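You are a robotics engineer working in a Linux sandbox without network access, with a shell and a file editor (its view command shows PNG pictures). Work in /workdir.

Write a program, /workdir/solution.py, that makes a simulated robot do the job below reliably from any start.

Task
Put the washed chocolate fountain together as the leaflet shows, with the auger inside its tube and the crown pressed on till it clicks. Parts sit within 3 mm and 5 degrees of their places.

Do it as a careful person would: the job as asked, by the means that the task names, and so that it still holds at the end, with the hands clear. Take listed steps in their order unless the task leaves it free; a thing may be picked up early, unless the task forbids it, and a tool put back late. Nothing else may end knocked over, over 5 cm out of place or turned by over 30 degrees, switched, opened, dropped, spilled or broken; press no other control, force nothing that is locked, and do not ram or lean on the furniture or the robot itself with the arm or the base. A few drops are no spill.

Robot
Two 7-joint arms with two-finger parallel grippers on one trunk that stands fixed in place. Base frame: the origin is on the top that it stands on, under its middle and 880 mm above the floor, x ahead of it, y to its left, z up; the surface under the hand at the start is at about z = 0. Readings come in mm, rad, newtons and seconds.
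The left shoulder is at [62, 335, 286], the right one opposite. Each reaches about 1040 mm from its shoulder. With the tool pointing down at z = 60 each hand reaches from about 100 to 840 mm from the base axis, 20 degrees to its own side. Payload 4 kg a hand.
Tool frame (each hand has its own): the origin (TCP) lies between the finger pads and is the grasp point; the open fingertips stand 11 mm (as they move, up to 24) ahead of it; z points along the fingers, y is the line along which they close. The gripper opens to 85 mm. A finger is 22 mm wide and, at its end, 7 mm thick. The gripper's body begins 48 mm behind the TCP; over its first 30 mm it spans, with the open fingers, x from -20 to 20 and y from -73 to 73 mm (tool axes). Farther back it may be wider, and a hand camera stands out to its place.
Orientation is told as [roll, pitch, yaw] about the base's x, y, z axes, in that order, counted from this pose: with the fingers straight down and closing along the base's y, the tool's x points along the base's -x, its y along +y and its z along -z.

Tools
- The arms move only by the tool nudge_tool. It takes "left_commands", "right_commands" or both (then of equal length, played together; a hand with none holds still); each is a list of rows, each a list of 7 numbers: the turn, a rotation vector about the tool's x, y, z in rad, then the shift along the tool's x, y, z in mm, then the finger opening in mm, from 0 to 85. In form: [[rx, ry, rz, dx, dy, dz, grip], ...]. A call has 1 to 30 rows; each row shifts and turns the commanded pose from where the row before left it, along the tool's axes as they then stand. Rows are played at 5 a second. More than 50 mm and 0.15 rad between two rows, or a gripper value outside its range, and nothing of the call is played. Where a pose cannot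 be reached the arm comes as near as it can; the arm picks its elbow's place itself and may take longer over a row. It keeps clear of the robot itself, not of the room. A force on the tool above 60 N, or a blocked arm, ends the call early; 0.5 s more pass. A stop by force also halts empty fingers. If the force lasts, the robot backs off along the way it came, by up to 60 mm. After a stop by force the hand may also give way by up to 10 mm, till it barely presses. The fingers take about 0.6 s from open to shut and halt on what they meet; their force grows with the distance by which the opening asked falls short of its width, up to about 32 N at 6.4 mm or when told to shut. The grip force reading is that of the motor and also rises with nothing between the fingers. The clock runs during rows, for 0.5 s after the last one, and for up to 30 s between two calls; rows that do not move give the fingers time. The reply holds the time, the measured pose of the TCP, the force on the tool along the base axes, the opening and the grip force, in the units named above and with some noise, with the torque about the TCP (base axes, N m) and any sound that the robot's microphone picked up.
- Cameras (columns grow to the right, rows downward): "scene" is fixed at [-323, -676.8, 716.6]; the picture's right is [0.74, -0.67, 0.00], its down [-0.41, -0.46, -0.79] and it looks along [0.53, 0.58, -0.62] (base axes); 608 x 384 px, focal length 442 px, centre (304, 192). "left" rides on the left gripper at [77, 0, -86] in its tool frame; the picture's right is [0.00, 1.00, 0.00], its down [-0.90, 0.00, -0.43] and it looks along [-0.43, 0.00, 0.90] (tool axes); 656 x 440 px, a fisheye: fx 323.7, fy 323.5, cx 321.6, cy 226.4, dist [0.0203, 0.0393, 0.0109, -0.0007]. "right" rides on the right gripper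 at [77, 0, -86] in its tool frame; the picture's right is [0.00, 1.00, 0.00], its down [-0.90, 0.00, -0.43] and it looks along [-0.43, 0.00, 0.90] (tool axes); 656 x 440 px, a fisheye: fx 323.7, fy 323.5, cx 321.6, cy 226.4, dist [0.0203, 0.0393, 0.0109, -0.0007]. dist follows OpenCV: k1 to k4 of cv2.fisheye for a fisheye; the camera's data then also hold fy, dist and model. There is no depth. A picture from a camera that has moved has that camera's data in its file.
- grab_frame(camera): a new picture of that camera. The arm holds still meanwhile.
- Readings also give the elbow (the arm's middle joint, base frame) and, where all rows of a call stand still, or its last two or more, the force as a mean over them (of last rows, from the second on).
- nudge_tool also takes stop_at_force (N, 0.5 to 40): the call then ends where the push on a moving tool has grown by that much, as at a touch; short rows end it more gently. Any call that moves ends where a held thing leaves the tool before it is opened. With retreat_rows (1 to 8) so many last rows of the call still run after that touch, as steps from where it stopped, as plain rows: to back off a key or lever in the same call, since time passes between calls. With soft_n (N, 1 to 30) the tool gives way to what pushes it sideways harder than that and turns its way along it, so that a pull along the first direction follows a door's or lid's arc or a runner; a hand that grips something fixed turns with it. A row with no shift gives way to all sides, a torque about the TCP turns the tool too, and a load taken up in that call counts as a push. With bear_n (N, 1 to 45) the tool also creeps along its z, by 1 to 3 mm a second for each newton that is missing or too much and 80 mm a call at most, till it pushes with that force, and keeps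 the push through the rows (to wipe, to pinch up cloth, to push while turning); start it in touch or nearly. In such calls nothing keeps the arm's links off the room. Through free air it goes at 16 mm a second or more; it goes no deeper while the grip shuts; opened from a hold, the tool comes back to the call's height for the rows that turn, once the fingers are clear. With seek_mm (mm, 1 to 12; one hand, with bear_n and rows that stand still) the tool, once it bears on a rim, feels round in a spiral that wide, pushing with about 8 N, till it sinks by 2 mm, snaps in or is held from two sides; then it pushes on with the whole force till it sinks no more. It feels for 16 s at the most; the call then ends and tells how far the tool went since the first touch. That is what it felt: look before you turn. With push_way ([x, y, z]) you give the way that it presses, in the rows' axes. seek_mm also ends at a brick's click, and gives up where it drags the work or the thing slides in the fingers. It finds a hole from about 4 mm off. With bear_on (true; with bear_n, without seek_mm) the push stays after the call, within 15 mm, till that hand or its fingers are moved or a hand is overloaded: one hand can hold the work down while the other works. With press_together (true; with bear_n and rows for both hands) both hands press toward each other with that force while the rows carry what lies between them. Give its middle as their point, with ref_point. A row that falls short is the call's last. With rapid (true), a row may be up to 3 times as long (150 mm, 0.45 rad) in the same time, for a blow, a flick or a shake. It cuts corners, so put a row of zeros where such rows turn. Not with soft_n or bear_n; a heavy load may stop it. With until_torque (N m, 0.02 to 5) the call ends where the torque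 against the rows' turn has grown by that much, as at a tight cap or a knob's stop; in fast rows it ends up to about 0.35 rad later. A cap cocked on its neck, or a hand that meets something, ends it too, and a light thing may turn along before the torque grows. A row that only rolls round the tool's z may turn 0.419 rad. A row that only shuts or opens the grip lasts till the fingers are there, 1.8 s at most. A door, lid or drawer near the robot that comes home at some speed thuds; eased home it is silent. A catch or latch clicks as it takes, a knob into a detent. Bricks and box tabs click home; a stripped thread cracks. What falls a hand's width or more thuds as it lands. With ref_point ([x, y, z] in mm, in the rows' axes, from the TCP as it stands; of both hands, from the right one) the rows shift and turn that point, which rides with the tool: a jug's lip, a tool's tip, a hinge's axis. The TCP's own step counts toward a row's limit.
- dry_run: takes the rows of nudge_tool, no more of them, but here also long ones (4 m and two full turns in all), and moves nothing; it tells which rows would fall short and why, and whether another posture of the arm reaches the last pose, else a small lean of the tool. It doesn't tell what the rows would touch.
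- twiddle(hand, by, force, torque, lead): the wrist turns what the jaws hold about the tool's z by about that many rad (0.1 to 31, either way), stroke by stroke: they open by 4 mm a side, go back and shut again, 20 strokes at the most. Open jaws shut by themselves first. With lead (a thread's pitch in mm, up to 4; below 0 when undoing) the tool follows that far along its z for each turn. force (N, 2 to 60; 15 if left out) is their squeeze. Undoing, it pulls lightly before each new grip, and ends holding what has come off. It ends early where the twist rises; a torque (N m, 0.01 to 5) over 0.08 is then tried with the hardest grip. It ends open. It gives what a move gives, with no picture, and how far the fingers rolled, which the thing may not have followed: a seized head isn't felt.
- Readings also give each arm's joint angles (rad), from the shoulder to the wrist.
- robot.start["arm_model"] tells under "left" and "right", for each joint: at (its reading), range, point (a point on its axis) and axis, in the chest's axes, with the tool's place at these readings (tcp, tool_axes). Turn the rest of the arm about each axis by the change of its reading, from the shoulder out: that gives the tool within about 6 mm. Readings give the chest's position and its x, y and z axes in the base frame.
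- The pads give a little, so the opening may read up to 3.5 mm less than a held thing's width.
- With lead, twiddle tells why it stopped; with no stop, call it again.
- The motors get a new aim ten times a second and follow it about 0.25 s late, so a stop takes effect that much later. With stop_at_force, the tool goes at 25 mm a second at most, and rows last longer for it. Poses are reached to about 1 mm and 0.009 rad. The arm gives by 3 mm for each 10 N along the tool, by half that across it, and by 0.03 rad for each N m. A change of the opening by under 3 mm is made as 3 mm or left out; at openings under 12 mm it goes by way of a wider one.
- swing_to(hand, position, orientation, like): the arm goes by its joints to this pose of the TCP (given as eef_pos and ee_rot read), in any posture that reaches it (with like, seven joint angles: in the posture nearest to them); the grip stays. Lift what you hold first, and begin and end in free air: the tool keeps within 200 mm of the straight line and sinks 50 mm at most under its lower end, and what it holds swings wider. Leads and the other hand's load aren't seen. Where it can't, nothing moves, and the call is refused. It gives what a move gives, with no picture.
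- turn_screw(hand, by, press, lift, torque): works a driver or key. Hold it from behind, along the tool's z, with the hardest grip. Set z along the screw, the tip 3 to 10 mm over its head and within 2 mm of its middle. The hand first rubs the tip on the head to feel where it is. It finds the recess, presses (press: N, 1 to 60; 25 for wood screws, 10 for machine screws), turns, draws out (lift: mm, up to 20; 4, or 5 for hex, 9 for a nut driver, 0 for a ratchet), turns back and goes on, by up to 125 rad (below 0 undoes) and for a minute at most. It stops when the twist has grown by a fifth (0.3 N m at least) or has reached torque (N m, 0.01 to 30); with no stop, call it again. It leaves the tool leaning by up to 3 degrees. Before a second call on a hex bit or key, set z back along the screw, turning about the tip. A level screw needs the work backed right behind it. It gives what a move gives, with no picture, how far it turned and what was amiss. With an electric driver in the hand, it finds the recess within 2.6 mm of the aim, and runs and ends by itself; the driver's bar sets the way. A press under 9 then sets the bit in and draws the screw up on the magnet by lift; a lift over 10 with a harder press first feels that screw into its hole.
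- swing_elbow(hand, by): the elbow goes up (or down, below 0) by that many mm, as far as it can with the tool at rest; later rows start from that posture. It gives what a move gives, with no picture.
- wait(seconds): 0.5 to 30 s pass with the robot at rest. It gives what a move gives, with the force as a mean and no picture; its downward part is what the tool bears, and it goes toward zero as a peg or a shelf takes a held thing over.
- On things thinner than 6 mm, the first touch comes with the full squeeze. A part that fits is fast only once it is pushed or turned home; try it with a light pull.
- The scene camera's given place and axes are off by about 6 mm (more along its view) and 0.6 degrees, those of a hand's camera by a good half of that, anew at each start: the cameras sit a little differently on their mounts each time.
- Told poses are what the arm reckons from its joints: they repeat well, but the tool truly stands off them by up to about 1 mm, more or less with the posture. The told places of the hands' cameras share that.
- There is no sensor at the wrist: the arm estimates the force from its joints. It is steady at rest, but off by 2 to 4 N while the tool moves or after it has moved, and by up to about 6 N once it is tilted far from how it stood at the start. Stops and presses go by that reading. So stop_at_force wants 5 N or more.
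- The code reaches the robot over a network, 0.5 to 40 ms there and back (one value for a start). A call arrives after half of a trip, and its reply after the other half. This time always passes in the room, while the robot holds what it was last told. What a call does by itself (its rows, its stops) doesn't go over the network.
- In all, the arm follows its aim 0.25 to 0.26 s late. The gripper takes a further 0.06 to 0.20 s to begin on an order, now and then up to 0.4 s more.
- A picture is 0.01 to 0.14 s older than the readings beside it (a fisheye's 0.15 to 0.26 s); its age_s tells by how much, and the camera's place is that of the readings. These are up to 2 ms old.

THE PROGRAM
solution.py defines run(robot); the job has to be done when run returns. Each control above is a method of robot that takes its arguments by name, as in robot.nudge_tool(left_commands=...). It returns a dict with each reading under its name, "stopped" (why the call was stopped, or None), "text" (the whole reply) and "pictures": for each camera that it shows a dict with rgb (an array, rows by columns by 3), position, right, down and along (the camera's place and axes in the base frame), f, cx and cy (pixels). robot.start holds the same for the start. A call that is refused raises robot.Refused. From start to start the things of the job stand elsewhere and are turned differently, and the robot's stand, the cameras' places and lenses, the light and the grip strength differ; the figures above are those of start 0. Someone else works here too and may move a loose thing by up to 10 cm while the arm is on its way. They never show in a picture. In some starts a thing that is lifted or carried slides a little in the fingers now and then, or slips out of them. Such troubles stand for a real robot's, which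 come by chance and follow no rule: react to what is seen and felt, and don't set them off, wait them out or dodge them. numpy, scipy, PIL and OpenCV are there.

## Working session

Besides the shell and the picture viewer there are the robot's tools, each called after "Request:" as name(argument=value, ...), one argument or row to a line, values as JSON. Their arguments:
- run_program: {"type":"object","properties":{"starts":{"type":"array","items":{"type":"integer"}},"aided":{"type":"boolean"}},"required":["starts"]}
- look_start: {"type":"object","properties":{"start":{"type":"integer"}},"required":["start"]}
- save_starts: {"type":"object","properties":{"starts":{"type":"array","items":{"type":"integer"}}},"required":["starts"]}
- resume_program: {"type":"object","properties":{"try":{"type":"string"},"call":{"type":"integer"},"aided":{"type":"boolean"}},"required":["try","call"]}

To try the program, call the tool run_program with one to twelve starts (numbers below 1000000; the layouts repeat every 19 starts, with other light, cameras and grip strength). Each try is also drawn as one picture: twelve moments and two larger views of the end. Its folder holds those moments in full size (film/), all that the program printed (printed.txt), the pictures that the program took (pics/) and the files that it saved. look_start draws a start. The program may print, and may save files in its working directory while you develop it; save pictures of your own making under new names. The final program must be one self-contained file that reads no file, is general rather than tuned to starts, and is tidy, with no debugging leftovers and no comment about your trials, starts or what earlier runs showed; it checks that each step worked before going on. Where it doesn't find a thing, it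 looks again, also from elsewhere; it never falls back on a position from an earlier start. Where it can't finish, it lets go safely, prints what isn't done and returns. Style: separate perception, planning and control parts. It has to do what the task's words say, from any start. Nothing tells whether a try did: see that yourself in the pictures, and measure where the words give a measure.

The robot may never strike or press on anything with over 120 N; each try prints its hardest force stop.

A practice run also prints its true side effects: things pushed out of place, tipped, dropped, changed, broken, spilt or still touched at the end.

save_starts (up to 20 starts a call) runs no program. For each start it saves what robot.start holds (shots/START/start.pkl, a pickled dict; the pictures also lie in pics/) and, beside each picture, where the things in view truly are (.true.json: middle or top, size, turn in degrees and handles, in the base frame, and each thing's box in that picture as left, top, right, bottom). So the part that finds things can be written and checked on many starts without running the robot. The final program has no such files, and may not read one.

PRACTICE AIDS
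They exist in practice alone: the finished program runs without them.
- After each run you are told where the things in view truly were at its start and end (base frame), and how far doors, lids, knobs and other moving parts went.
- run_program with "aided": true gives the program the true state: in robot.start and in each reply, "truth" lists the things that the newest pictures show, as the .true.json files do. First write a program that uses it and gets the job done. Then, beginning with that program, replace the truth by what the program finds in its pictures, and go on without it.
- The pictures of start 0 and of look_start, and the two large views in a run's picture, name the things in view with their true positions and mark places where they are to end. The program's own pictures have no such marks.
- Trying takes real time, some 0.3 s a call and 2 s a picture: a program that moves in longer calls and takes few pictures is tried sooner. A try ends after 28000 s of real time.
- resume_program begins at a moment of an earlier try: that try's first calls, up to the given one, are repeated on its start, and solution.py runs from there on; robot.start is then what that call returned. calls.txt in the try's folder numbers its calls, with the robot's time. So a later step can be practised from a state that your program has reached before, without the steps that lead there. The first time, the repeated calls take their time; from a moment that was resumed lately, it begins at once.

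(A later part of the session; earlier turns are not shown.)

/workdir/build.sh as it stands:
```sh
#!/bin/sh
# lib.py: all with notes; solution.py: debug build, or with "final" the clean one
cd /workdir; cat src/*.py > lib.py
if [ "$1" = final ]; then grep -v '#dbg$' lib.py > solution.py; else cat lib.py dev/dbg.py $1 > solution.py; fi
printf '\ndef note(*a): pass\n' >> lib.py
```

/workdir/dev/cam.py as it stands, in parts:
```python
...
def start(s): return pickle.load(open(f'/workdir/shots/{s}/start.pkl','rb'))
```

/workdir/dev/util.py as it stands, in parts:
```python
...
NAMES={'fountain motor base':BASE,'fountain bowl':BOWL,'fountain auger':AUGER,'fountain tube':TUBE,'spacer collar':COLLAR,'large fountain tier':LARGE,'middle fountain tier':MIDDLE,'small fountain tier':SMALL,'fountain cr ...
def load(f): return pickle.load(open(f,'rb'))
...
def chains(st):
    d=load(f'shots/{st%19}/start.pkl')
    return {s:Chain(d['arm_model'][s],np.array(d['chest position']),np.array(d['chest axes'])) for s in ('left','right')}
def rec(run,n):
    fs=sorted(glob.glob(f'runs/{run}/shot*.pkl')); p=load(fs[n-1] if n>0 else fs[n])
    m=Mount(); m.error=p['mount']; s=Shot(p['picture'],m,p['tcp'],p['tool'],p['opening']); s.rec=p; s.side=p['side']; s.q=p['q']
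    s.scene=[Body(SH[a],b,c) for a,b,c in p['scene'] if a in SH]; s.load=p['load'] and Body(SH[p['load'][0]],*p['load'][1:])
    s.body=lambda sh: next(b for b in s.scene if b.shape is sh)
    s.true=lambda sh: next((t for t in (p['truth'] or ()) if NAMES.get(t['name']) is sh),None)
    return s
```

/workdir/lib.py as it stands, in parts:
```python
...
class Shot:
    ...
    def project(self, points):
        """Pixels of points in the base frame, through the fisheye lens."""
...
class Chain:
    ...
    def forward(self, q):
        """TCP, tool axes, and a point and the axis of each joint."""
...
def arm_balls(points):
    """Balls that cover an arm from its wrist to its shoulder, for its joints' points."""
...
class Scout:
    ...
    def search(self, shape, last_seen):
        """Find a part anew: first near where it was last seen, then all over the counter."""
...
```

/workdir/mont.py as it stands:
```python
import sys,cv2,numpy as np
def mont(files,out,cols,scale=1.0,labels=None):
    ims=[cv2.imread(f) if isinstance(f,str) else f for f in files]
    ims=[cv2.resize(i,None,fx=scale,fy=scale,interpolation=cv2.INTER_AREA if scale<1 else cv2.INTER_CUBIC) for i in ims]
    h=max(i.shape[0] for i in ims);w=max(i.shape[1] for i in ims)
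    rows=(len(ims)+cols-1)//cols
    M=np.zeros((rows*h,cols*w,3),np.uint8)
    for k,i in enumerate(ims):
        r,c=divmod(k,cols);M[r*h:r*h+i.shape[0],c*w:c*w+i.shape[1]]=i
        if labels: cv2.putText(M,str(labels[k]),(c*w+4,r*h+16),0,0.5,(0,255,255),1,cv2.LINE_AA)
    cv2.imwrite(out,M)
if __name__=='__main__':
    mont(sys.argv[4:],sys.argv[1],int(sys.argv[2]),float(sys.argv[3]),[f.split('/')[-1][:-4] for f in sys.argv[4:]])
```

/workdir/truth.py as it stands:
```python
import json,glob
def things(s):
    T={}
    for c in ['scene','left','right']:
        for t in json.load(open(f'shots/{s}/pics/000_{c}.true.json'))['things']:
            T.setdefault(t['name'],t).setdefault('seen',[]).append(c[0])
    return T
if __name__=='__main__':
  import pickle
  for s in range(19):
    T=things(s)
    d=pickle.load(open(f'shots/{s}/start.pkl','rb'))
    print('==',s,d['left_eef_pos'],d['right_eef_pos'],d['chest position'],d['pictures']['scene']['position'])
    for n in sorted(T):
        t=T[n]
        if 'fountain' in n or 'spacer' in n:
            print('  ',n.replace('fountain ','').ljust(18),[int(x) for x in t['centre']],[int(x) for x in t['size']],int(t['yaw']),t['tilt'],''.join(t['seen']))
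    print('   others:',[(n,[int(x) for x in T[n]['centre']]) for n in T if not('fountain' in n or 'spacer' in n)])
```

```bash
cd /workdir; cat src/30_find.py
```

```text
# ======================================================================================
# Perception: finding the parts
# ======================================================================================

SUPPORTS = (0.0, 8.0)                            # the counter, and a board on it
HEAPS = (6.0, 62.0, 25.0, 82.0)                  # a fallen part may lie on other parts, or in the fountain
COUNTER = np.array([[100.0, -675.0], [505.0, 675.0]])
FLAT = np.pi / 2                                 # the tilt of a part that lies on its side
SURE, CLEAR, LIKELY = 0.5, 0.4, 0.33             # shares of a part's edges that have to be found


class Overhead:
    """A shot redrawn as if its camera looked straight down, with its edges sorted by direction."""

    SCALE, DIRECTIONS = 0.62, 8                  # pixels to a mm on the counter
    FULL = 127                                   # the value of the clearest edge

    def __init__(self, shot):
        self.eye = shot.eye
        self.half = int(1.35 * self.eye[2] * self.SCALE)
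        span = np.arange(-self.half, self.half + 1) / self.SCALE
        x, y = np.meshgrid(self.eye[0] + span, self.eye[1] + span, indexing="ij")
        pixels = shot.project(np.stack([x, y, np.zeros_like(x)], axis=-1).astype(np.float32))
        smooth = cv2.GaussianBlur(shot.rgb, (0, 0), 0.3 * shot.picture["f"] / (self.eye[2] * self.SCALE))
        rgb, faint = (cv2.remap(image, pixels, None, cv2.INTER_LINEAR) for image in (smooth, shot.faint))
        self.free = shot.free[shot.index(pixels)]
        g_x, g_y = (cv2.Scharr(rgb, -1, *order, scale=1 / 32) for order in ((0, 1), (1, 0)))
        xx, xy, yy = ((a * b).mean(axis=2) for a, b in ((g_x, g_x), (g_x, g_y), (g_y, g_y)))
        layers = []
        for c, s, _ in heading(np.arange(self.DIRECTIONS) * np.pi / self.DIRECTIONS).tolist():
            across = c * c * xx + 2 * c * s * xy + s * s * yy
            step = np.rint([c, s]).astype(int)
            ridge = (across >= np.roll(across, step, (0, 1))) & (across >= np.roll(across, -step, (0, 1)))
            aligned = 1 / (1 + ((xx + yy - across) / (0.16 * across + 1e-6)) ** 2)
            strength = ridge * self.free * aligned * across / (across + 3 * faint ** 2 + 0.03)
            wide = cv2.GaussianBlur(cv2.dilate(strength, np.ones((3, 3))), (0, 0), 0.8)
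            layers.append(np.rint((wide - cv2.blur(wide, (21, 21))) * self.free * self.FULL).astype(np.int8))
        self.edges = np.pad(layers, ((0, 0), (1, 1), (1, 1)))

    def pixels(self, points):
        return (points[..., :2] - self.eye[:2]) * self.SCALE * self.eye[2] / (self.eye[2] - points[..., 2:])

    def shows(self, point):
        pixel = self.pixels(point)
        return bool(np.abs(pixel).max() < self.half and self.free[tuple((pixel + self.half).astype(int))])

    def evidence(self, body, offsets):
        """How well the outline lies on edges, on all four sides, shifted by each pair of the offsets."""
        points, tangents = body.shape.sketch(body.local(self.eye))
        frame = basis(body.axis)
        points = body.foot + points @ frame.T
        pixels, (foot, top) = self.pixels(points), self.pixels(np.array([body.foot, body.top]))
        normals = (self.pixels(points + 0.1 * tangents @ frame.T) - pixels)[:, ::-1] * [1, -1]
        normals[np.sum(normals * (pixels - (foot + top) / 2), axis=1) < 0] *= -1
        angles = np.arctan2(normals[:, 1], normals[:, 0])
        sides = np.rint((angles - np.arctan2(*(top - foot)[::-1])) * 2 / np.pi) % 4 == np.arange(4)[:, None]
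        layers = np.rint(angles / np.pi * self.DIRECTIONS).astype(np.int32) % self.DIRECTIONS
        zoom = self.SCALE * self.eye[2] / np.maximum(self.eye[2] - points[:, 2], 30)
        size = self.edges.shape[1]
        x, y = (np.clip(pixels[:, k, None] + zoom[:, None] * offsets + self.half + 1.5, 0, size - 1)
                .astype(np.int32) for k in (0, 1))
        met = self.edges.take(((layers[:, None] * size + x) * size)[:, :, None] + y[:, None, :])
        by_side = (sides / (sides.sum(axis=1, keepdims=True) + 1)).astype(np.float32) @ met.reshape(len(x), -1)
        return np.sqrt(np.maximum(by_side, 0)).mean(axis=0).reshape(met.shape[1:]) ** 2 / self.FULL


def rested(shape, tilt, azimuth, support):
    """The shape with this tilt, its middle over the origin and its lowest point on the support."""
    axis = heading(azimuth) * np.sin(tilt) + UP * np.cos(tilt)
    lowest = np.min(shape.corners[:, 1] * np.cos(tilt) - shape.corners[:, 0] * np.sin(tilt))
    return Body(shape, (support - lowest) * UP - axis * [1, 1, 0] * shape.height / 2, axis)


def attitudes(shape, fallen):
    """The ways in which a part may rest, in groups: upright; lying or tipped; after a fall, on other things."""
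    def rings(tilts, support, count):
        return [rested(shape, tilt, 2 * np.pi * k / count, support) for tilt in tilts
                for k in range(1 if not tilt else count // 2 if shape.ends_alike and tilt == FLAT else count)]

    groups = [[rested(shape, 0.0, 0.0, support) for support in SUPPORTS]]
    if shape.long:
        groups += [rings([FLAT], 0.0, 64), rings([1.3], 4.0, 64)]
    else:
        groups += [rings([0.16, 0.33], 0.0, 8), *[rings([FLAT], 0.0, 24)] * (shape is COLLAR)]
    tilts = (FLAT, 1.35, 1.1, 0.8) if shape.long else (0, 0.2, 0.4, 0.6, 0.85, 1.15, FLAT)
    return groups + [rings(tilts, height, 48 if shape.long else 12) for height in HEAPS if fallen]


def guesses(poses, overheads, area, count):
    """Where in the area bodies in these attitudes match the pictures best."""
    cell, step = 81.0, 2.25
    offsets = np.arange(-cell / 2, cell / 2, step)
    found = []
    for x, y in itertools.product(*(np.arange(low + cell / 2, high + cell / 2, cell) for low, high in area.T)):
        corners = np.array([x, y, 20.0]) + heading(np.arange(4) * np.pi / 2 + np.pi / 4) * cell / 2
        views = [view for view in overheads if any(map(view.shows, corners))]
        if not views:
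            continue
        bodies = [pose.shifted([x, y, 0]) for pose in poses]
        scores = np.array([sum(view.evidence(body, offsets) for view in views) for body in bodies])
        best = scores.max(axis=0) / (len(views) + 1)
        for i, j in np.argwhere(best == cv2.dilate(best, np.ones((11, 11)))):
            body = bodies[scores[:, i, j].argmax()]
            found.append(replace(body, foot=body.foot + [offsets[i], offsets[j], 0], score=best[i, j]))
    chosen = []
    for body in sorted(found, key=lambda b: -b.score):
        if len(chosen) < count and all(norm(body.middle - other.middle) > 15 for other in chosen):
            chosen.append(body)
    return chosen


def levelled(body):
    """The body set exactly upright or flat on a support if it nearly is so; else None."""
    for tilt, support in itertools.product((0.0, FLAT), SUPPORTS):
        pose = rested(body.shape, tilt, np.arctan2(body.axis[1], body.axis[0]), support)
        if abs(body.tilt - tilt) < 0.09 and abs(body.middle[2] - pose.middle[2]) <= 4:
            return pose.shifted(body.middle * [1, 1, 0])
    return None


def resting_prior(body):
    """A prior for a body that rests flat: free to shift and turn on its support, and no more."""
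    if body.tilt < 0.01:
        return near(body, 10, 0.3, 0.003)
    return near(body, 10, 0.3, np.array([0.2, 0.2, 0.003]))


def borne(body, others, gap=3):
    """Whether the counter, a board or another part could hold a body at its pose."""
    height = body.middle[2] - rested(body.shape, body.tilt, 0.0, 0.0).middle[2]
    balanced = not body.shape.long or min(body.tilt, abs(body.tilt - FLAT)) < 0.12
    return height > -4 and (balanced and height < 12 or clearance(others, load_balls(body)) < gap)


def side_view(body, shot, heights):
    """The colours across a long part's side at these heights, against the counter's; and which of them show."""
    across, out = unit(np.cross(body.axis, shot.eye - body.middle)), np.linspace(-0.8, 0.8, 11)[:, None]
    arc = body.shape.radius * (out * across + np.sqrt(1 - out ** 2) * np.cross(across, body.axis))
    pixels = shot.project(body.at(heights[:, None, None]) + arc)
    colours = cv2.remap(shot.rgb, pixels.astype(np.float32), None, cv2.INTER_LINEAR)
    return (colours + 8) / (shot.ground + 8), shot.free[shot.index(pixels)].all(axis=1)


def on_streak(body, shots):
    """A lying tube is faint on steel but for its streak of shine: slide it onto that, and let it count."""
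    if body.shape is not TUBE or body.tilt < 1:
        return body
    slides, clearness = np.arange(-24, 25), []
    inward = np.arange(-32, 40) + 0.5
    for shot, (end, way) in itertools.product(shots, ((0, 1), (TUBE.height, -1))):
        colours, seen = side_view(body, shot, end + way * inward)
        grey = np.log(colours.mean(axis=2))
        bends = grey[:, :-4] - 2 * grey[:, 2:-2] + grey[:, 4:]
        streak = np.median(bends[-20:], axis=0)
        present = np.clip(bends @ streak / (streak @ streak + 0.003), 0, 1)
        onset = np.convolve(present, np.repeat([1, -1], 8) / 8, "valid") * (np.convolve(~seen, [1] * 16, "valid") == 0)
        if seen.mean() > 0.5:
            clearness.append(onset[:len(slides)][::way])
    clearness = np.sum(clearness, axis=0) / max(len(clearness), 2)
    if clearness.max() < 0.35:
        return body
    return replace(body.shifted(slides[clearness.argmax()] * body.axis), score=body.score + 0.18 * clearness.max())


def refine(body, shots, others=(), blurs=COARSE):
    """The pose of a loose part that the shots show, from a pose near it."""
    free, = fit([body], [near(body, 10, 4, 0.15)], shots, blurs, others)
    options = [replace(free, score=(free.score - 0.04) * (1 if borne(free, others) else 0.7))]
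    for level in filter(None, (levelled(body), levelled(free))):
        options += fit([level], [resting_prior(level)], shots, blurs, others)
    return on_streak(max(options, key=lambda b: b.score), shots)


def polished(body, shots, others):
    """The best pose near that of a lying part, whose shine and shadow make edges beside its own."""
    across = unit(np.cross(UP, body.axis))
    steps = [(a * across, b * across) for a, b in itertools.product((-5, 0, 5), repeat=2)]
    steps += [(a * body.axis, a * body.axis) for a in (-20, -10, 10, 20)]
    for _ in range(3):
        starts = [Body(body.shape, body.foot + a, unit(body.top + b - body.foot - a)) for a, b in steps]
        found = [fit([start], [near(start, 10, 0.3, np.array([0.2, 0.2, 0.003]))], shots, FINE[2:], others)[0]
                 for start in starts]
        best = appraised(on_streak(max(found, key=lambda b: b.score), shots), shots, others)
        if best.score < body.score + 0.01:
            break
        body = best
    return body


def ramp(value, poor, good):
    return np.clip((value - poor) / (good - poor), 0, 1)


def flat_likeness(body, shots, others):
    """How much (0 to 1) a flat part looks as it should: a good share of it has to show, and the collar is black."""
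    r, z = (body.shape.corners + body.shape.sides / 2).T[..., None, None]
    surface = (r * heading(np.arange(12) * np.pi / 6) + z * UP).reshape(-1, 3)
    best_share, greys = 0.0, []
    for shot in shots:
        points = body.foot + surface @ basis(body.axis).T
        if shot.shows(points).any():
            points = points[~body.shape.hides(surface, body.local(shot.eye))]
            seen = shot.sees(points, others)
            best_share = max(best_share, seen.sum() / (len(seen) + 1))
            greys += list(shot.rgb[shot.index(shot.project(points[seen]))].max(axis=1) / shot.ground.mean())
    black = ramp(np.percentile(greys, 20), 0.85, 0.65) if greys and body.shape is COLLAR else 1.0
    return float(black * ramp(best_share, 0.25, 0.55))


def long_likeness(body, shots, others):
    """How much (0 to 1) a long part's surface looks as it should.

    Neither has much colour.  The tube has an even streak of shine along its side; the auger is light and ribbed.
    """
    heights = np.arange(4, body.shape.height - 3, 1.5)
    axis, grades = body.at(heights[:, None]), []
    for shot in shots:
        colours, seen = side_view(body, shot, heights)
        for other in others:
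            seen &= other.distance(axis + unit(shot.eye - axis) * np.arange(0, 150, 6)[:, None, None]).min(axis=0) > 2
        steepness = abs(unit(shot.eye - body.middle) @ body.axis)
        if seen.mean() < 0.7:
            continue
        strip = colours[seen]
        grey, side_on = strip.mean(axis=2), steepness < 0.6
        tint = np.percentile(norm(np.log(strip / grey[..., None])), 85)
        light = np.percentile(grey[:, 3:8].max(axis=1), 15)
        profile = np.median(grey, axis=0)
        varying = (grey - profile) / grey.mean()
        shine = ramp(np.abs(np.diff(profile)).sum() / profile.mean(), 0.1, 0.3)
        ribs = 2 * np.abs(np.exp(2j * np.pi * heights[seen] / AUGER_PITCH) @ varying).mean() / len(grey)
        even = ramp(np.abs(varying).mean(), 0.22, 0.12)
        if body.shape is TUBE:
            grade = even * shine * ramp(light, 0.55, 0.85) if side_on else 1.0
        else:
            grade = ramp(light, 0.7, 1.0) * (ramp(ribs, 0.015, 0.04) if side_on else even)
        grades.append(grade * ramp(tint, 0.34, 0.22))
    return float(np.mean(grades)) if grades else 0.5


def appraised(body, shots, others):
    """The body, its score lowered if it does not look like the part."""
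    likeness = long_likeness if body.shape.long else flat_likeness
    return replace(body, score=body.score * (0.4 + 0.6 * likeness(body, shots, others)))


def clashes(body, other):
    """Whether two parts could not both be where they seem to be."""
    offset = body.middle - other.middle
    if max(body.tilt, other.tilt) < 0.7:
        if abs(offset[2]) > 12 and not body.shape.long and not other.shape.long:
            return other.distance(body.middle) < -3
        reach = body.shape.radius + 13 if other.shape is BOWL else max(body.shape.radius, other.shape.radius)
        return norm(offset[:2]) < reach
    axis = body.at(np.linspace(0, body.shape.height, 12)[:, None])
    if other.shape.long:
        return rod_distance(axis, other.foot, other.top).min() < other.shape.radius + 4
    return other.distance(axis).min() < 4


def find(shape, shots, overheads, others, area=COUNTER, hint=None, fallen=False):
    """Poses of a loose part that the shots speak for, best first."""
    if not shots:
        return []
    found = [appraised(refine(hint, shots, others), shots, others)] if hint else []
    for poses in attitudes(shape, fallen):
        if any(body.score > SURE for body in found):
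            break
        rough = [body for body in guesses(poses, overheads, area, 14)
                 if borne(body, others, 12) and not any(clashes(body, other) for other in others)]
        rough.sort(key=lambda b: -appraised(b, shots, others).score)
        found += [appraised(refine(body, shots, others), shots, others) for body in rough[:3]]
    found.sort(key=lambda b: -b.score)
    found[:2] = [polished(b, shots, others) if shape.long and b.tilt > 1 and borne(b, others) else b
                 for b in found[:2]]
    kept = []
    for body in sorted(found, key=lambda b: -b.score):
        again = any(norm((body.middle - other.middle)[:2]) < 12 for other in kept)
        if not again and not any(clashes(body, other) for other in [*others, *kept]):
            kept.append(body)
    return kept


def around(point, reach):
    return np.array([point[:2] - reach, point[:2] + reach])


def find_beaker(shots, overheads, others):
    """The beaker, if it stands at the back of the counter, as a list of obstacles."""
    rough = guesses([Body(BEAKER, np.zeros(3))], overheads, COUNTER + [[250, 0], [0, 0]], 4)
    found = [fit([body], [resting_prior(body)], shots)[0] for body in rough
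             if not any(clashes(body, other) for other in others)]
    return [body for body in sorted(found, key=lambda b: -b.score)[:1] if body.score > 0.19]


def held_prior(body, tcp, tool):
    """A prior for a part between the pads: they centre and square it, but it may slide and swing."""
    grip = (tcp + 15 * tool[:, 2] - body.foot) @ body.axis

    def prior(b):
        shift, swing = (b.at(grip) - body.at(grip)) @ tool, (b.axis - body.axis) @ tool
        return np.r_[shift / [1.5, 1.0, 1.5], swing / [0.04, 0.01, 0.04]]
    return prior


def find_held(body, shot):
    """The pose of a part in the hand that took the shot: as it was, slid down, or else swung between the pads."""
    def fitted(starts):
        return [fit([start], [held_prior(start, shot.tcp, shot.axes)], [shot])[0] for start in starts]

    found = fitted(body.shifted(-slide * UP) for slide in body.shape.slides)
    best = max(found, key=lambda b: b.score + 0.045 * (b is found[0]))
    if best.score > LIKELY - 0.05:
        return best
    axis = body.at(np.linspace(0, body.shape.height, 40)[:, None])
    x, _, z = ((axis - shot.tcp) @ shot.axes).T
    off_pads = np.maximum(np.maximum(np.abs(x) - 11, z - fingertip(body.shape.width)), 0)
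    pivot = axis[off_pads == off_pads.min()].mean(axis=0)
    angles = np.arange(-11, 12) * 10 / max(0.7 * body.shape.height, 2 * body.shape.radius)
    found = fitted(body.moved(swing, pivot - swing @ pivot - slide * UP)
                   for swing in turn(np.outer(angles, shot.axes[:, 1])) for slide in (0, 7))
    found = fitted(sorted(found, key=lambda b: -b.score)[:3])
    return max([best, *(b for b in found if b.score > LIKELY)], key=lambda b: b.score)


def find_on_site(shape, site, shots):
    """The pose of a part on the fountain's axis: on its seat, or caught somewhere above it."""
    if not shots:
        return Body(shape, site.foot)
    starts = [Body(shape, site.at(height)) for height in np.arange(site.foot[2], site.entry + 3, 6)]
    found = []
    for start in starts:
        found += fit([start], [near(start, 2, 2.5, 0.04)], shots, COARSE, site.stack)
        if found[0].score > SURE - 0.05 and site.holds(found[0]):
            break
    return max(found, key=lambda b: b.score + 0.08 * (b is found[0]))


def still_there(body, shot, others):
    """Whether this shot alone shows the body at its pose."""
    seen = on_streak(fit([body], [near(body, 1, 1, 0.02)], [shot], FINE, others)[0], [shot])
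    note('still', seen.score, 'of', body.score)  #dbg
    return seen.score > max(0.2, 0.55 * body.score) and norm(seen.middle - body.middle) < 8


def right_way_up(body, before):
    """A fallen tube looks alike from both ends, but its top points away from where it stood.

    `before` is the tube as it was last known, or something that marks that place.
    """
    away = before.axis if before.tilt > 1 else body.middle - before.foot
    wrong = body.shape is TUBE and body.tilt > 1 and body.axis[:2] @ away[:2] < 0
    return body.flipped() if wrong else body
```

```bash
cd /workdir; cat dev/util.py | head -70; cat dev/dbg.py | head -150; grep -n "swing_to" runs/025_start44/calls.txt | sed -n 1,3p | cut -c1-400
```

```text
import sys; sys.path.insert(0,'/workdir'); sys.path.insert(0,'/workdir/dev')
import pickle,glob,json
from lib import *
import lib
from mont import mont
import truth as TR
np.set_printoptions(precision=2,suppress=True,linewidth=200)
NAMES={'fountain motor base':BASE,'fountain bowl':BOWL,'fountain auger':AUGER,'fountain tube':TUBE,'spacer collar':COLLAR,'large fountain tier':LARGE,'middle fountain tier':MIDDLE,'small fountain tier':SMALL,'fountain crown':CROWN}
def load(f): return pickle.load(open(f,'rb'))
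def tbody(t):
    sh=NAMES[t['name']]; c=np.array(t['centre'],float)
    ax=UP.copy()
    if t['tilt']>60:
        a=np.radians(t['yaw']-90); tl=np.radians(t['tilt']); ax=heading(a)*np.sin(tl)+UP*np.cos(tl)
    b=Body(sh,c-ax*sh.height/2,ax)
    if t['tilt']==0: b.foot[2]=t['foot_top_z'][0]
    return b
def overlay(shot,bodies,centre=None,half=None,size=400,others=(),raw=False):
    img=np.ascontiguousarray(shot.picture['rgb'][...,::-1])
    if centre is None: u0=np.zeros(2); k=size/img.shape[1]; out=cv2.resize(img,None,fx=k,fy=k,interpolation=cv2.INTER_CUBIC); off=(k-1)/2
    else:
        c=shot.project(np.array(centre,float)); h=half*324/norm(centre-shot.eye); k=size/(2*h); u0=c-h; off=0
        out=cv2.warpAffine(img,np.array([[k,0,-u0[0]*k],[0,k,-u0[1]*k]]),(size,size),flags=cv2.INTER_CUBIC)
    if not raw:
      for b in bodies:
        s=Sighting(b,shot,[o for o in list(bodies)+list(others) if o is not b])
        if len(s.points)==0: continue
        w,_,miss,wt=s.match(b,np.zeros(3),0.8)
        for p,q in zip((shot.project(w)-u0)*k+off,wt):
            cv2.circle(out,(int(p[0]*8),int(p[1]*8)),8,(0,255,0) if q>0.35 else (255,0,255),-1,cv2.LINE_AA,3)
    return out
SH={s.name:s for s in (BASE,BEAKER,*ORDER)}
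def chains(st):
    d=load(f'shots/{st%19}/start.pkl')
    return {s:Chain(d['arm_model'][s],np.array(d['chest position']),np.array(d['chest axes'])) for s in ('left','right')}
def rec(run,n):
    fs=sorted(glob.glob(f'runs/{run}/shot*.pkl')); p=load(fs[n-1] if n>0 else fs[n])
    m=Mount(); m.error=p['mount']; s=Shot(p['picture'],m,p['tcp'],p['tool'],p['opening']); s.rec=p; s.side=p['side']; s.q=p['q']
    s.scene=[Body(SH[a],b,c) for a,b,c in p['scene'] if a in SH]; s.load=p['load'] and Body(SH[p['load'][0]],*p['load'][1:])
    s.body=lambda sh: next(b for b in s.scene if b.shape is sh)
    s.true=lambda sh: next((t for t in (p['truth'] or ()) if NAMES.get(t['name']) is sh),None)
    return s

import pickle, traceback
np.set_printoptions(precision=1,suppress=True,linewidth=300)
_n=[0]; _log=open('log.txt','a'); _truth={}; _held={}; _now=[0.]; _w0=time.time()
_NAMES={BASE:'fountain motor base',BOWL:'fountain bowl',AUGER:'fountain auger',TUBE:'fountain tube',COLLAR:'spacer collar',LARGE:'large fountain tier',MIDDLE:'middle fountain tier',SMALL:'small fountain tier',CROWN:'fountain crown',BEAKER:'beaker'}
def _fmt(a):
    if isinstance(a,Body):
        t=_truth.get(_NAMES.get(a.shape)); e=''
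        if t: e=' err'+_fmt(a.middle-t['centre'])+(f" T{t['tilt']}" if t.get('tilt') else '')
        return f"<{a.shape.name[:3]} {a.score:.2f} {_fmt(a.middle)} t{np.degrees(a.tilt):.1f}{e}>"
    if isinstance(a,np.ndarray): return '['+','.join(f'{x:.1f}' for x in a.ravel())+']'
    if isinstance(a,float): return f'{a:.2f}'
    return str(a)
def note(*a):
    _log.write(f'{_now[0]:.0f} '+' '.join(map(_fmt,a))+'\n'); _log.flush()
_shoot=Hand.shoot
def _dshoot(self):
    s=_shoot(self); _n[0]+=1
    pickle.dump(dict(picture=s.picture,side=self.side,tcp=self.tcp,tool=self.tool,opening=self.opening,q=self.q,mount=self.mount.error.copy(),truth=self.reply.get('truth'),time=_now[0],load=self.load and (self.load.shape.name,self.load.foot,self.load.axis),scene=[(b.shape.name,b.foot,b.axis) for b in _scene[0].bodies] if _scene else []),open(f'shot{_n[0]:03d}.pkl','wb'))
    note(f'  shot {_n[0]} {self.side} wall {time.time()-_w0:.0f}')
    return s
Hand.shoot=_dshoot
_scene=[]
_sinit=Scene.__init__
def _dsinit(self): _sinit(self); _scene[:]=[self]
Scene.__init__=_dsinit
def notes(reply):
    return [l[:170] for l in reply['text'].split('\n') if not any(l.startswith(k) for k in ('left_','right_','chest','time_s','hardest press','stops so far')) and 'allow a turn' not in l and 'changed by as much' not in l]
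_read=Hand._read
def _dread(self,reply):
    _read(self,reply); _now[0]=reply.get('time_s',_now[0])
    for t in reply.get('truth') or ():
        o=_truth.get(t['name']); sc=_scene[0] if _scene else None
        if self.load: _held[_NAMES[self.load.shape]]=True
        if o and norm(np.array(o['centre'])-t['centre'])>4 and not _held.get(t['name']): note('  MOVED',t['name'],o['centre'],t['centre'],'T',o.get('tilt'),t.get('tilt'))
        if not (self.load and _NAMES[self.load.shape]==t['name']): _held[t['name']]=False
        _truth[t['name']]=t
    n=[l for l in notes(reply) if 'picture' not in l and l.strip() and l.strip()!='taken']
    if n: note('  !',n)
Hand._read=_dread
_swing=Hand.swing
def _dswing(self,goal):
    t=_now[0]; q=self.q
    try: _swing(self,goal)
    except Trouble as e: note('  swing trouble',e,'from',q,'to',goal); raise
    note(f'  swing {self.side} {np.abs(goal-q).max():.2f} rad {_now[0]-t:.1f}s')
Hand.swing=_dswing
_travel=Hand.travel
def _dtravel(self,room,goals):
    t=_now[0]; w=time.time(); q=self.q
    try: i=_travel(self,room,goals)
    except Trouble as e: note('  travel trouble',e,len(goals),'from',q); raise
    note(f'  travel {self.side} #{i} {np.abs(self.q-q).max():.2f} rad {_now[0]-t:.1f}s tcp',self.tcp,'q',self.q,'qerr',np.abs(self.q-goals[i]).max())
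    return i
Hand.travel=_dtravel
_run=run
def run(robot):
    try: _run(robot)
    except Exception: note('CRASH',traceback.format_exc()[-900:]); print('CRASH',traceback.format_exc().strip().split('\n')[-1][-90:])
    note('END wall',time.time()-_w0)
12:12 23.2 s swing_to
16:16 35.8 s swing_to
27:27 86.6 s swing_to
```

```bash
cd /workdir; export OMP_NUM_THREADS=1; ./build.sh; cat > dev/t30.py <<'E'
from util import *
s=rec('025_start44',90); ch=chains(44)['left']
tcp,tool,pts,_=ch.forward(s.q); print(s.q, tcp); print(tool); print(pts)
print(arm_balls(pts))
for t in s.rec['truth']: 
    if t['name'] not in NAMES: print(t)
s0=rec('025_start44',3)
for n in range(1,90):
    for t in rec('025_start44',n).rec['truth'] or ():
        if 'leaflet' in t['name']: last=(n,t)
print(last)
E
python3 dev/t30.py; grep -n " 8[12][0-9]\.[0-9] s" runs/025_start44/calls.txt
```

```text
[ 1.36  0.6   1.33  2.24  1.47 -0.88 -1.31] [483.16  59.01 195.07]
[[ 0.54 -0.71  0.46]
 [-0.54 -0.71 -0.45]
 [ 0.64  0.   -0.77]]
[[ 60.   330.   157.4 ]
 [ 65.24 331.18 285.7 ]
 [ 96.36 216.26 459.33]
 [120.81  94.84 629.42]
 [267.64 162.29 497.67]
 [342.39 199.35 432.3 ]
 [418.49 123.5  303.93]]
[[342.39 199.35 432.3   52.  ]
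 [286.99 173.22 481.58  46.  ]
 [231.6  147.1  530.86  46.  ]
 [176.2  120.97 580.14  50.  ]
 [120.81  94.84 629.42  62.  ]
 [109.7  142.11 560.68  55.  ]
 [ 98.58 189.38 491.93  55.  ]
 [ 87.47 236.64 423.19  55.  ]
 [ 76.35 283.91 354.44  55.  ]]
{'name': 'cutlery pot', 'centre': [575.0, 10.0, 65.0], 'size': [106.0, 106.0, 130.0], 'yaw': -90.0, 'tilt': 0, 'foot_top_z': [0.0, 130.0]}
{'name': 'coffee cup', 'centre': [468.0, 3.0, 33.0], 'size': [112.0, 84.0, 66.0], 'yaw': -148.0, 'tilt': 0, 'foot_top_z': [0.0, 66.0]}
{'name': 'chocolate fountain leaflet', 'centre': [538.0, 288.0, 133.0], 'size': [420.0, 193.0, 265.0], 'yaw': -90.0, 'tilt': 0, 'foot_top_z': [0.0, 265.0]}
{'name': 'soup bowl', 'centre': [525.0, -145.0, 28.0], 'size': [160.0, 160.0, 55.0], 'yaw': 64.0, 'tilt': 0, 'foot_top_z': [0.0, 55.0]}
{'name': 'hardness meter power button', 'centre': [193.0, -704.0, 22.0], 'handles': [[193.0, -704.0, 26.0]], 'moves': 'slides', 'axis': [0.0, 0.0, -1.0], 'now': -0.0, 'shut_open': [0.0, 4.0]}
{'name': 'hardness meter', 'centre': [197.0, -623.0, 9.0], 'size': [205.0, 34.0, 18.0], 'yaw': -93.0, 'tilt': 0, 'foot_top_z': [0.0, 18.0]}
{'name': 'probe thermometer power button', 'centre': [282.0, -704.0, 22.0], 'handles': [[282.0, -704.0, 26.0]], 'moves': 'slides', 'axis': [0.0, 0.0, -1.0], 'now': -0.0, 'shut_open': [0.0, 4.0]}
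(82, {'name': 'chocolate fountain leaflet', 'centre': [532.0, 356.0, 133.0], 'size': [420.0, 193.0, 265.0], 'yaw': -90.0, 'tilt': 0, 'foot_top_z': [0.0, 265.0]})
386:386 812.1 s nudge_tool
387:387 814.5 s nudge_tool
388:388 816.5 s nudge_tool
389:389 820.1 s nudge_tool
390:390 822.6 s swing_to
391:391 825.4 s swing_to
392:392 825.8 s grab_frame
393:393 829.0 s swing_to
```

```bash
cd /workdir; export OMP_NUM_THREADS=1; cat > dev/t30.py <<'E'
from util import *
for st in range(19):
    seen={}
    for f in glob.glob(f'shots/{st}/pics/*.true.json'):
        d=json.load(open(f)); d=d if isinstance(d,list) else d.get('things',d)
        for t in d:
            if 'leaflet' in t['name']: seen[t['name']]=(t['centre'],t['size'],t['yaw'])
    print(st,seen)
E
python3 dev/t30.py; ls shots/6/pics runs/025_start44/film
```

```text
0 {'chocolate fountain leaflet': ([580.0, 300.0, 133.0], [420.0, 193.0, 265.0], -90.0)}
1 {}
2 {'chocolate fountain leaflet': ([579.0, 289.0, 133.0], [420.0, 193.0, 265.0], -91.0)}
3 {'chocolate fountain leaflet': ([580.0, 300.0, 133.0], [420.0, 193.0, 265.0], -90.0)}
4 {}
5 {'chocolate fountain leaflet': ([530.0, 250.0, 133.0], [420.0, 193.0, 265.0], -90.0)}
6 {}
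7 {}
8 {}
9 {'chocolate fountain leaflet': ([580.0, 300.0, 133.0], [420.0, 193.0, 265.0], -90.0)}
10 {}
11 {'chocolate fountain leaflet': ([574.0, 285.0, 133.0], [420.0, 193.0, 265.0], -90.0)}
12 {'chocolate fountain leaflet': ([580.0, 287.0, 133.0], [420.0, 193.0, 265.0], -89.0)}
13 {}
14 {}
15 {'chocolate fountain leaflet': ([580.0, 300.0, 133.0], [420.0, 193.0, 265.0], -90.0)}
16 {}
17 {}
18 {}
runs/025_start44/film:
00_0s.png
01_83s.png
02_132s.png
03_237s.png
04_368s.png
05_573s.png
06_797s.png
07_1035s.png
08_1276s.png
09_1580s.png
10_1950s.png
11_2325s.png

shots/6/pics:
000_left.json
000_left.png
000_left.true.json
000_right.json
000_right.png
000_right.true.json
000_scene.json
000_scene.png
000_scene.true.json
```

View /workdir/runs/025_start44/film.png

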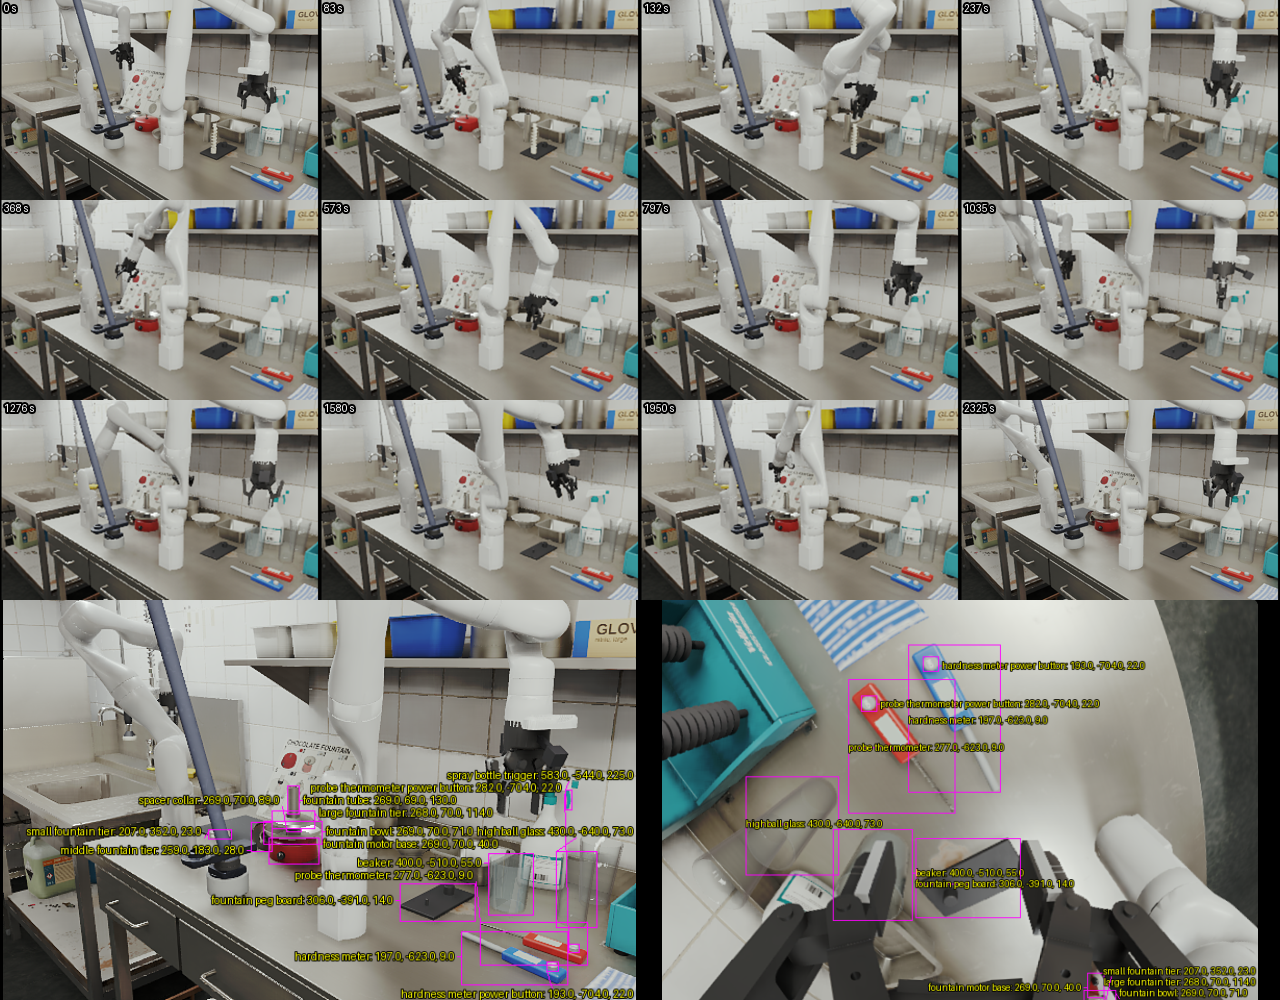

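```bash
cd /workdir; export OMP_NUM_THREADS=1; cat > dev/t30.py <<'E'
from util import *
import re
seen={}
for run in sorted(glob.glob('runs/*start*')):
    st=int(re.search(r'start(\d+)',run).group(1))%19
    if st in seen: continue
    for f in sorted(glob.glob(run+'/shot*.pkl'))[:12]:
        p=load(f)
        for t in p.get('truth') or ():
            if 'leaflet' in t['name'] and st not in seen: seen[st]=(t['centre'],t['size'],t['yaw'],run)
for k in sorted(seen): print(k,seen[k])
ims=[]
for n in (2,82,84):
    s=rec('025_start44',n); img=np.ascontiguousarray(s.picture['rgb'][...,::-1])
    for P,c in (([(436,146,0),(436,566,0),(628,566,265),(628,146,265),(436,146,0)],(0,255,0)),([(436,146,0),(532,146,265),(532,566,265),(436,566,0)],(0,0,255))):
        P=np.array(P,float); L=np.concatenate([np.linspace(a,b,30) for a,b in zip(P,P[1:])])
        for p in s.project(L): cv2.circle(img,(int(p[0]),int(p[1])),1,c,-1)
    ims.append(img)
cv2.imwrite('v/a.png',np.hstack(ims))
E
python3 dev/t30.py
```

```text
0 ([580.0, 300.0, 133.0], [420.0, 193.0, 265.0], -90.0, 'runs/010_start0')
1 ([580.0, 300.0, 133.0], [420.0, 193.0, 265.0], -90.0, 'runs/010_start1')
2 ([579.0, 289.0, 133.0], [420.0, 193.0, 265.0], -91.0, 'runs/010_start2')
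3 ([580.0, 300.0, 133.0], [420.0, 193.0, 265.0], -90.0, 'runs/010_start3')
4 ([526.0, 304.0, 133.0], [420.0, 193.0, 265.0], -88.0, 'runs/010_start4')
5 ([530.0, 250.0, 133.0], [420.0, 193.0, 265.0], -90.0, 'runs/009_start5')
6 ([532.0, 356.0, 133.0], [420.0, 193.0, 265.0], -90.0, 'runs/008_start6')
7 ([532.0, 370.0, 133.0], [420.0, 193.0, 265.0], -90.0, 'runs/009_start7')
8 ([576.0, 398.0, 133.0], [420.0, 193.0, 265.0], -90.0, 'runs/010_start8')
10 ([578.0, 313.0, 133.0], [420.0, 193.0, 265.0], -91.0, 'runs/010_start10')
11 ([574.0, 285.0, 133.0], [420.0, 193.0, 265.0], -90.0, 'runs/009_start11')
12 ([580.0, 287.0, 133.0], [420.0, 193.0, 265.0], -89.0, 'runs/009_start12')
14 ([583.0, 313.0, 133.0], [420.0, 193.0, 265.0], -90.0, 'runs/021_start33')
16 ([580.0, 296.0, 133.0], [420.0, 193.0, 265.0], -89.0, 'runs/010_start16')
17 ([580.0, 300.0, 133.0], [420.0, 193.0, 265.0], -90.0, 'runs/024_start36')
18 ([580.0, 300.0, 133.0], [420.0, 193.0, 265.0], -90.0, 'runs/021_start37')
```

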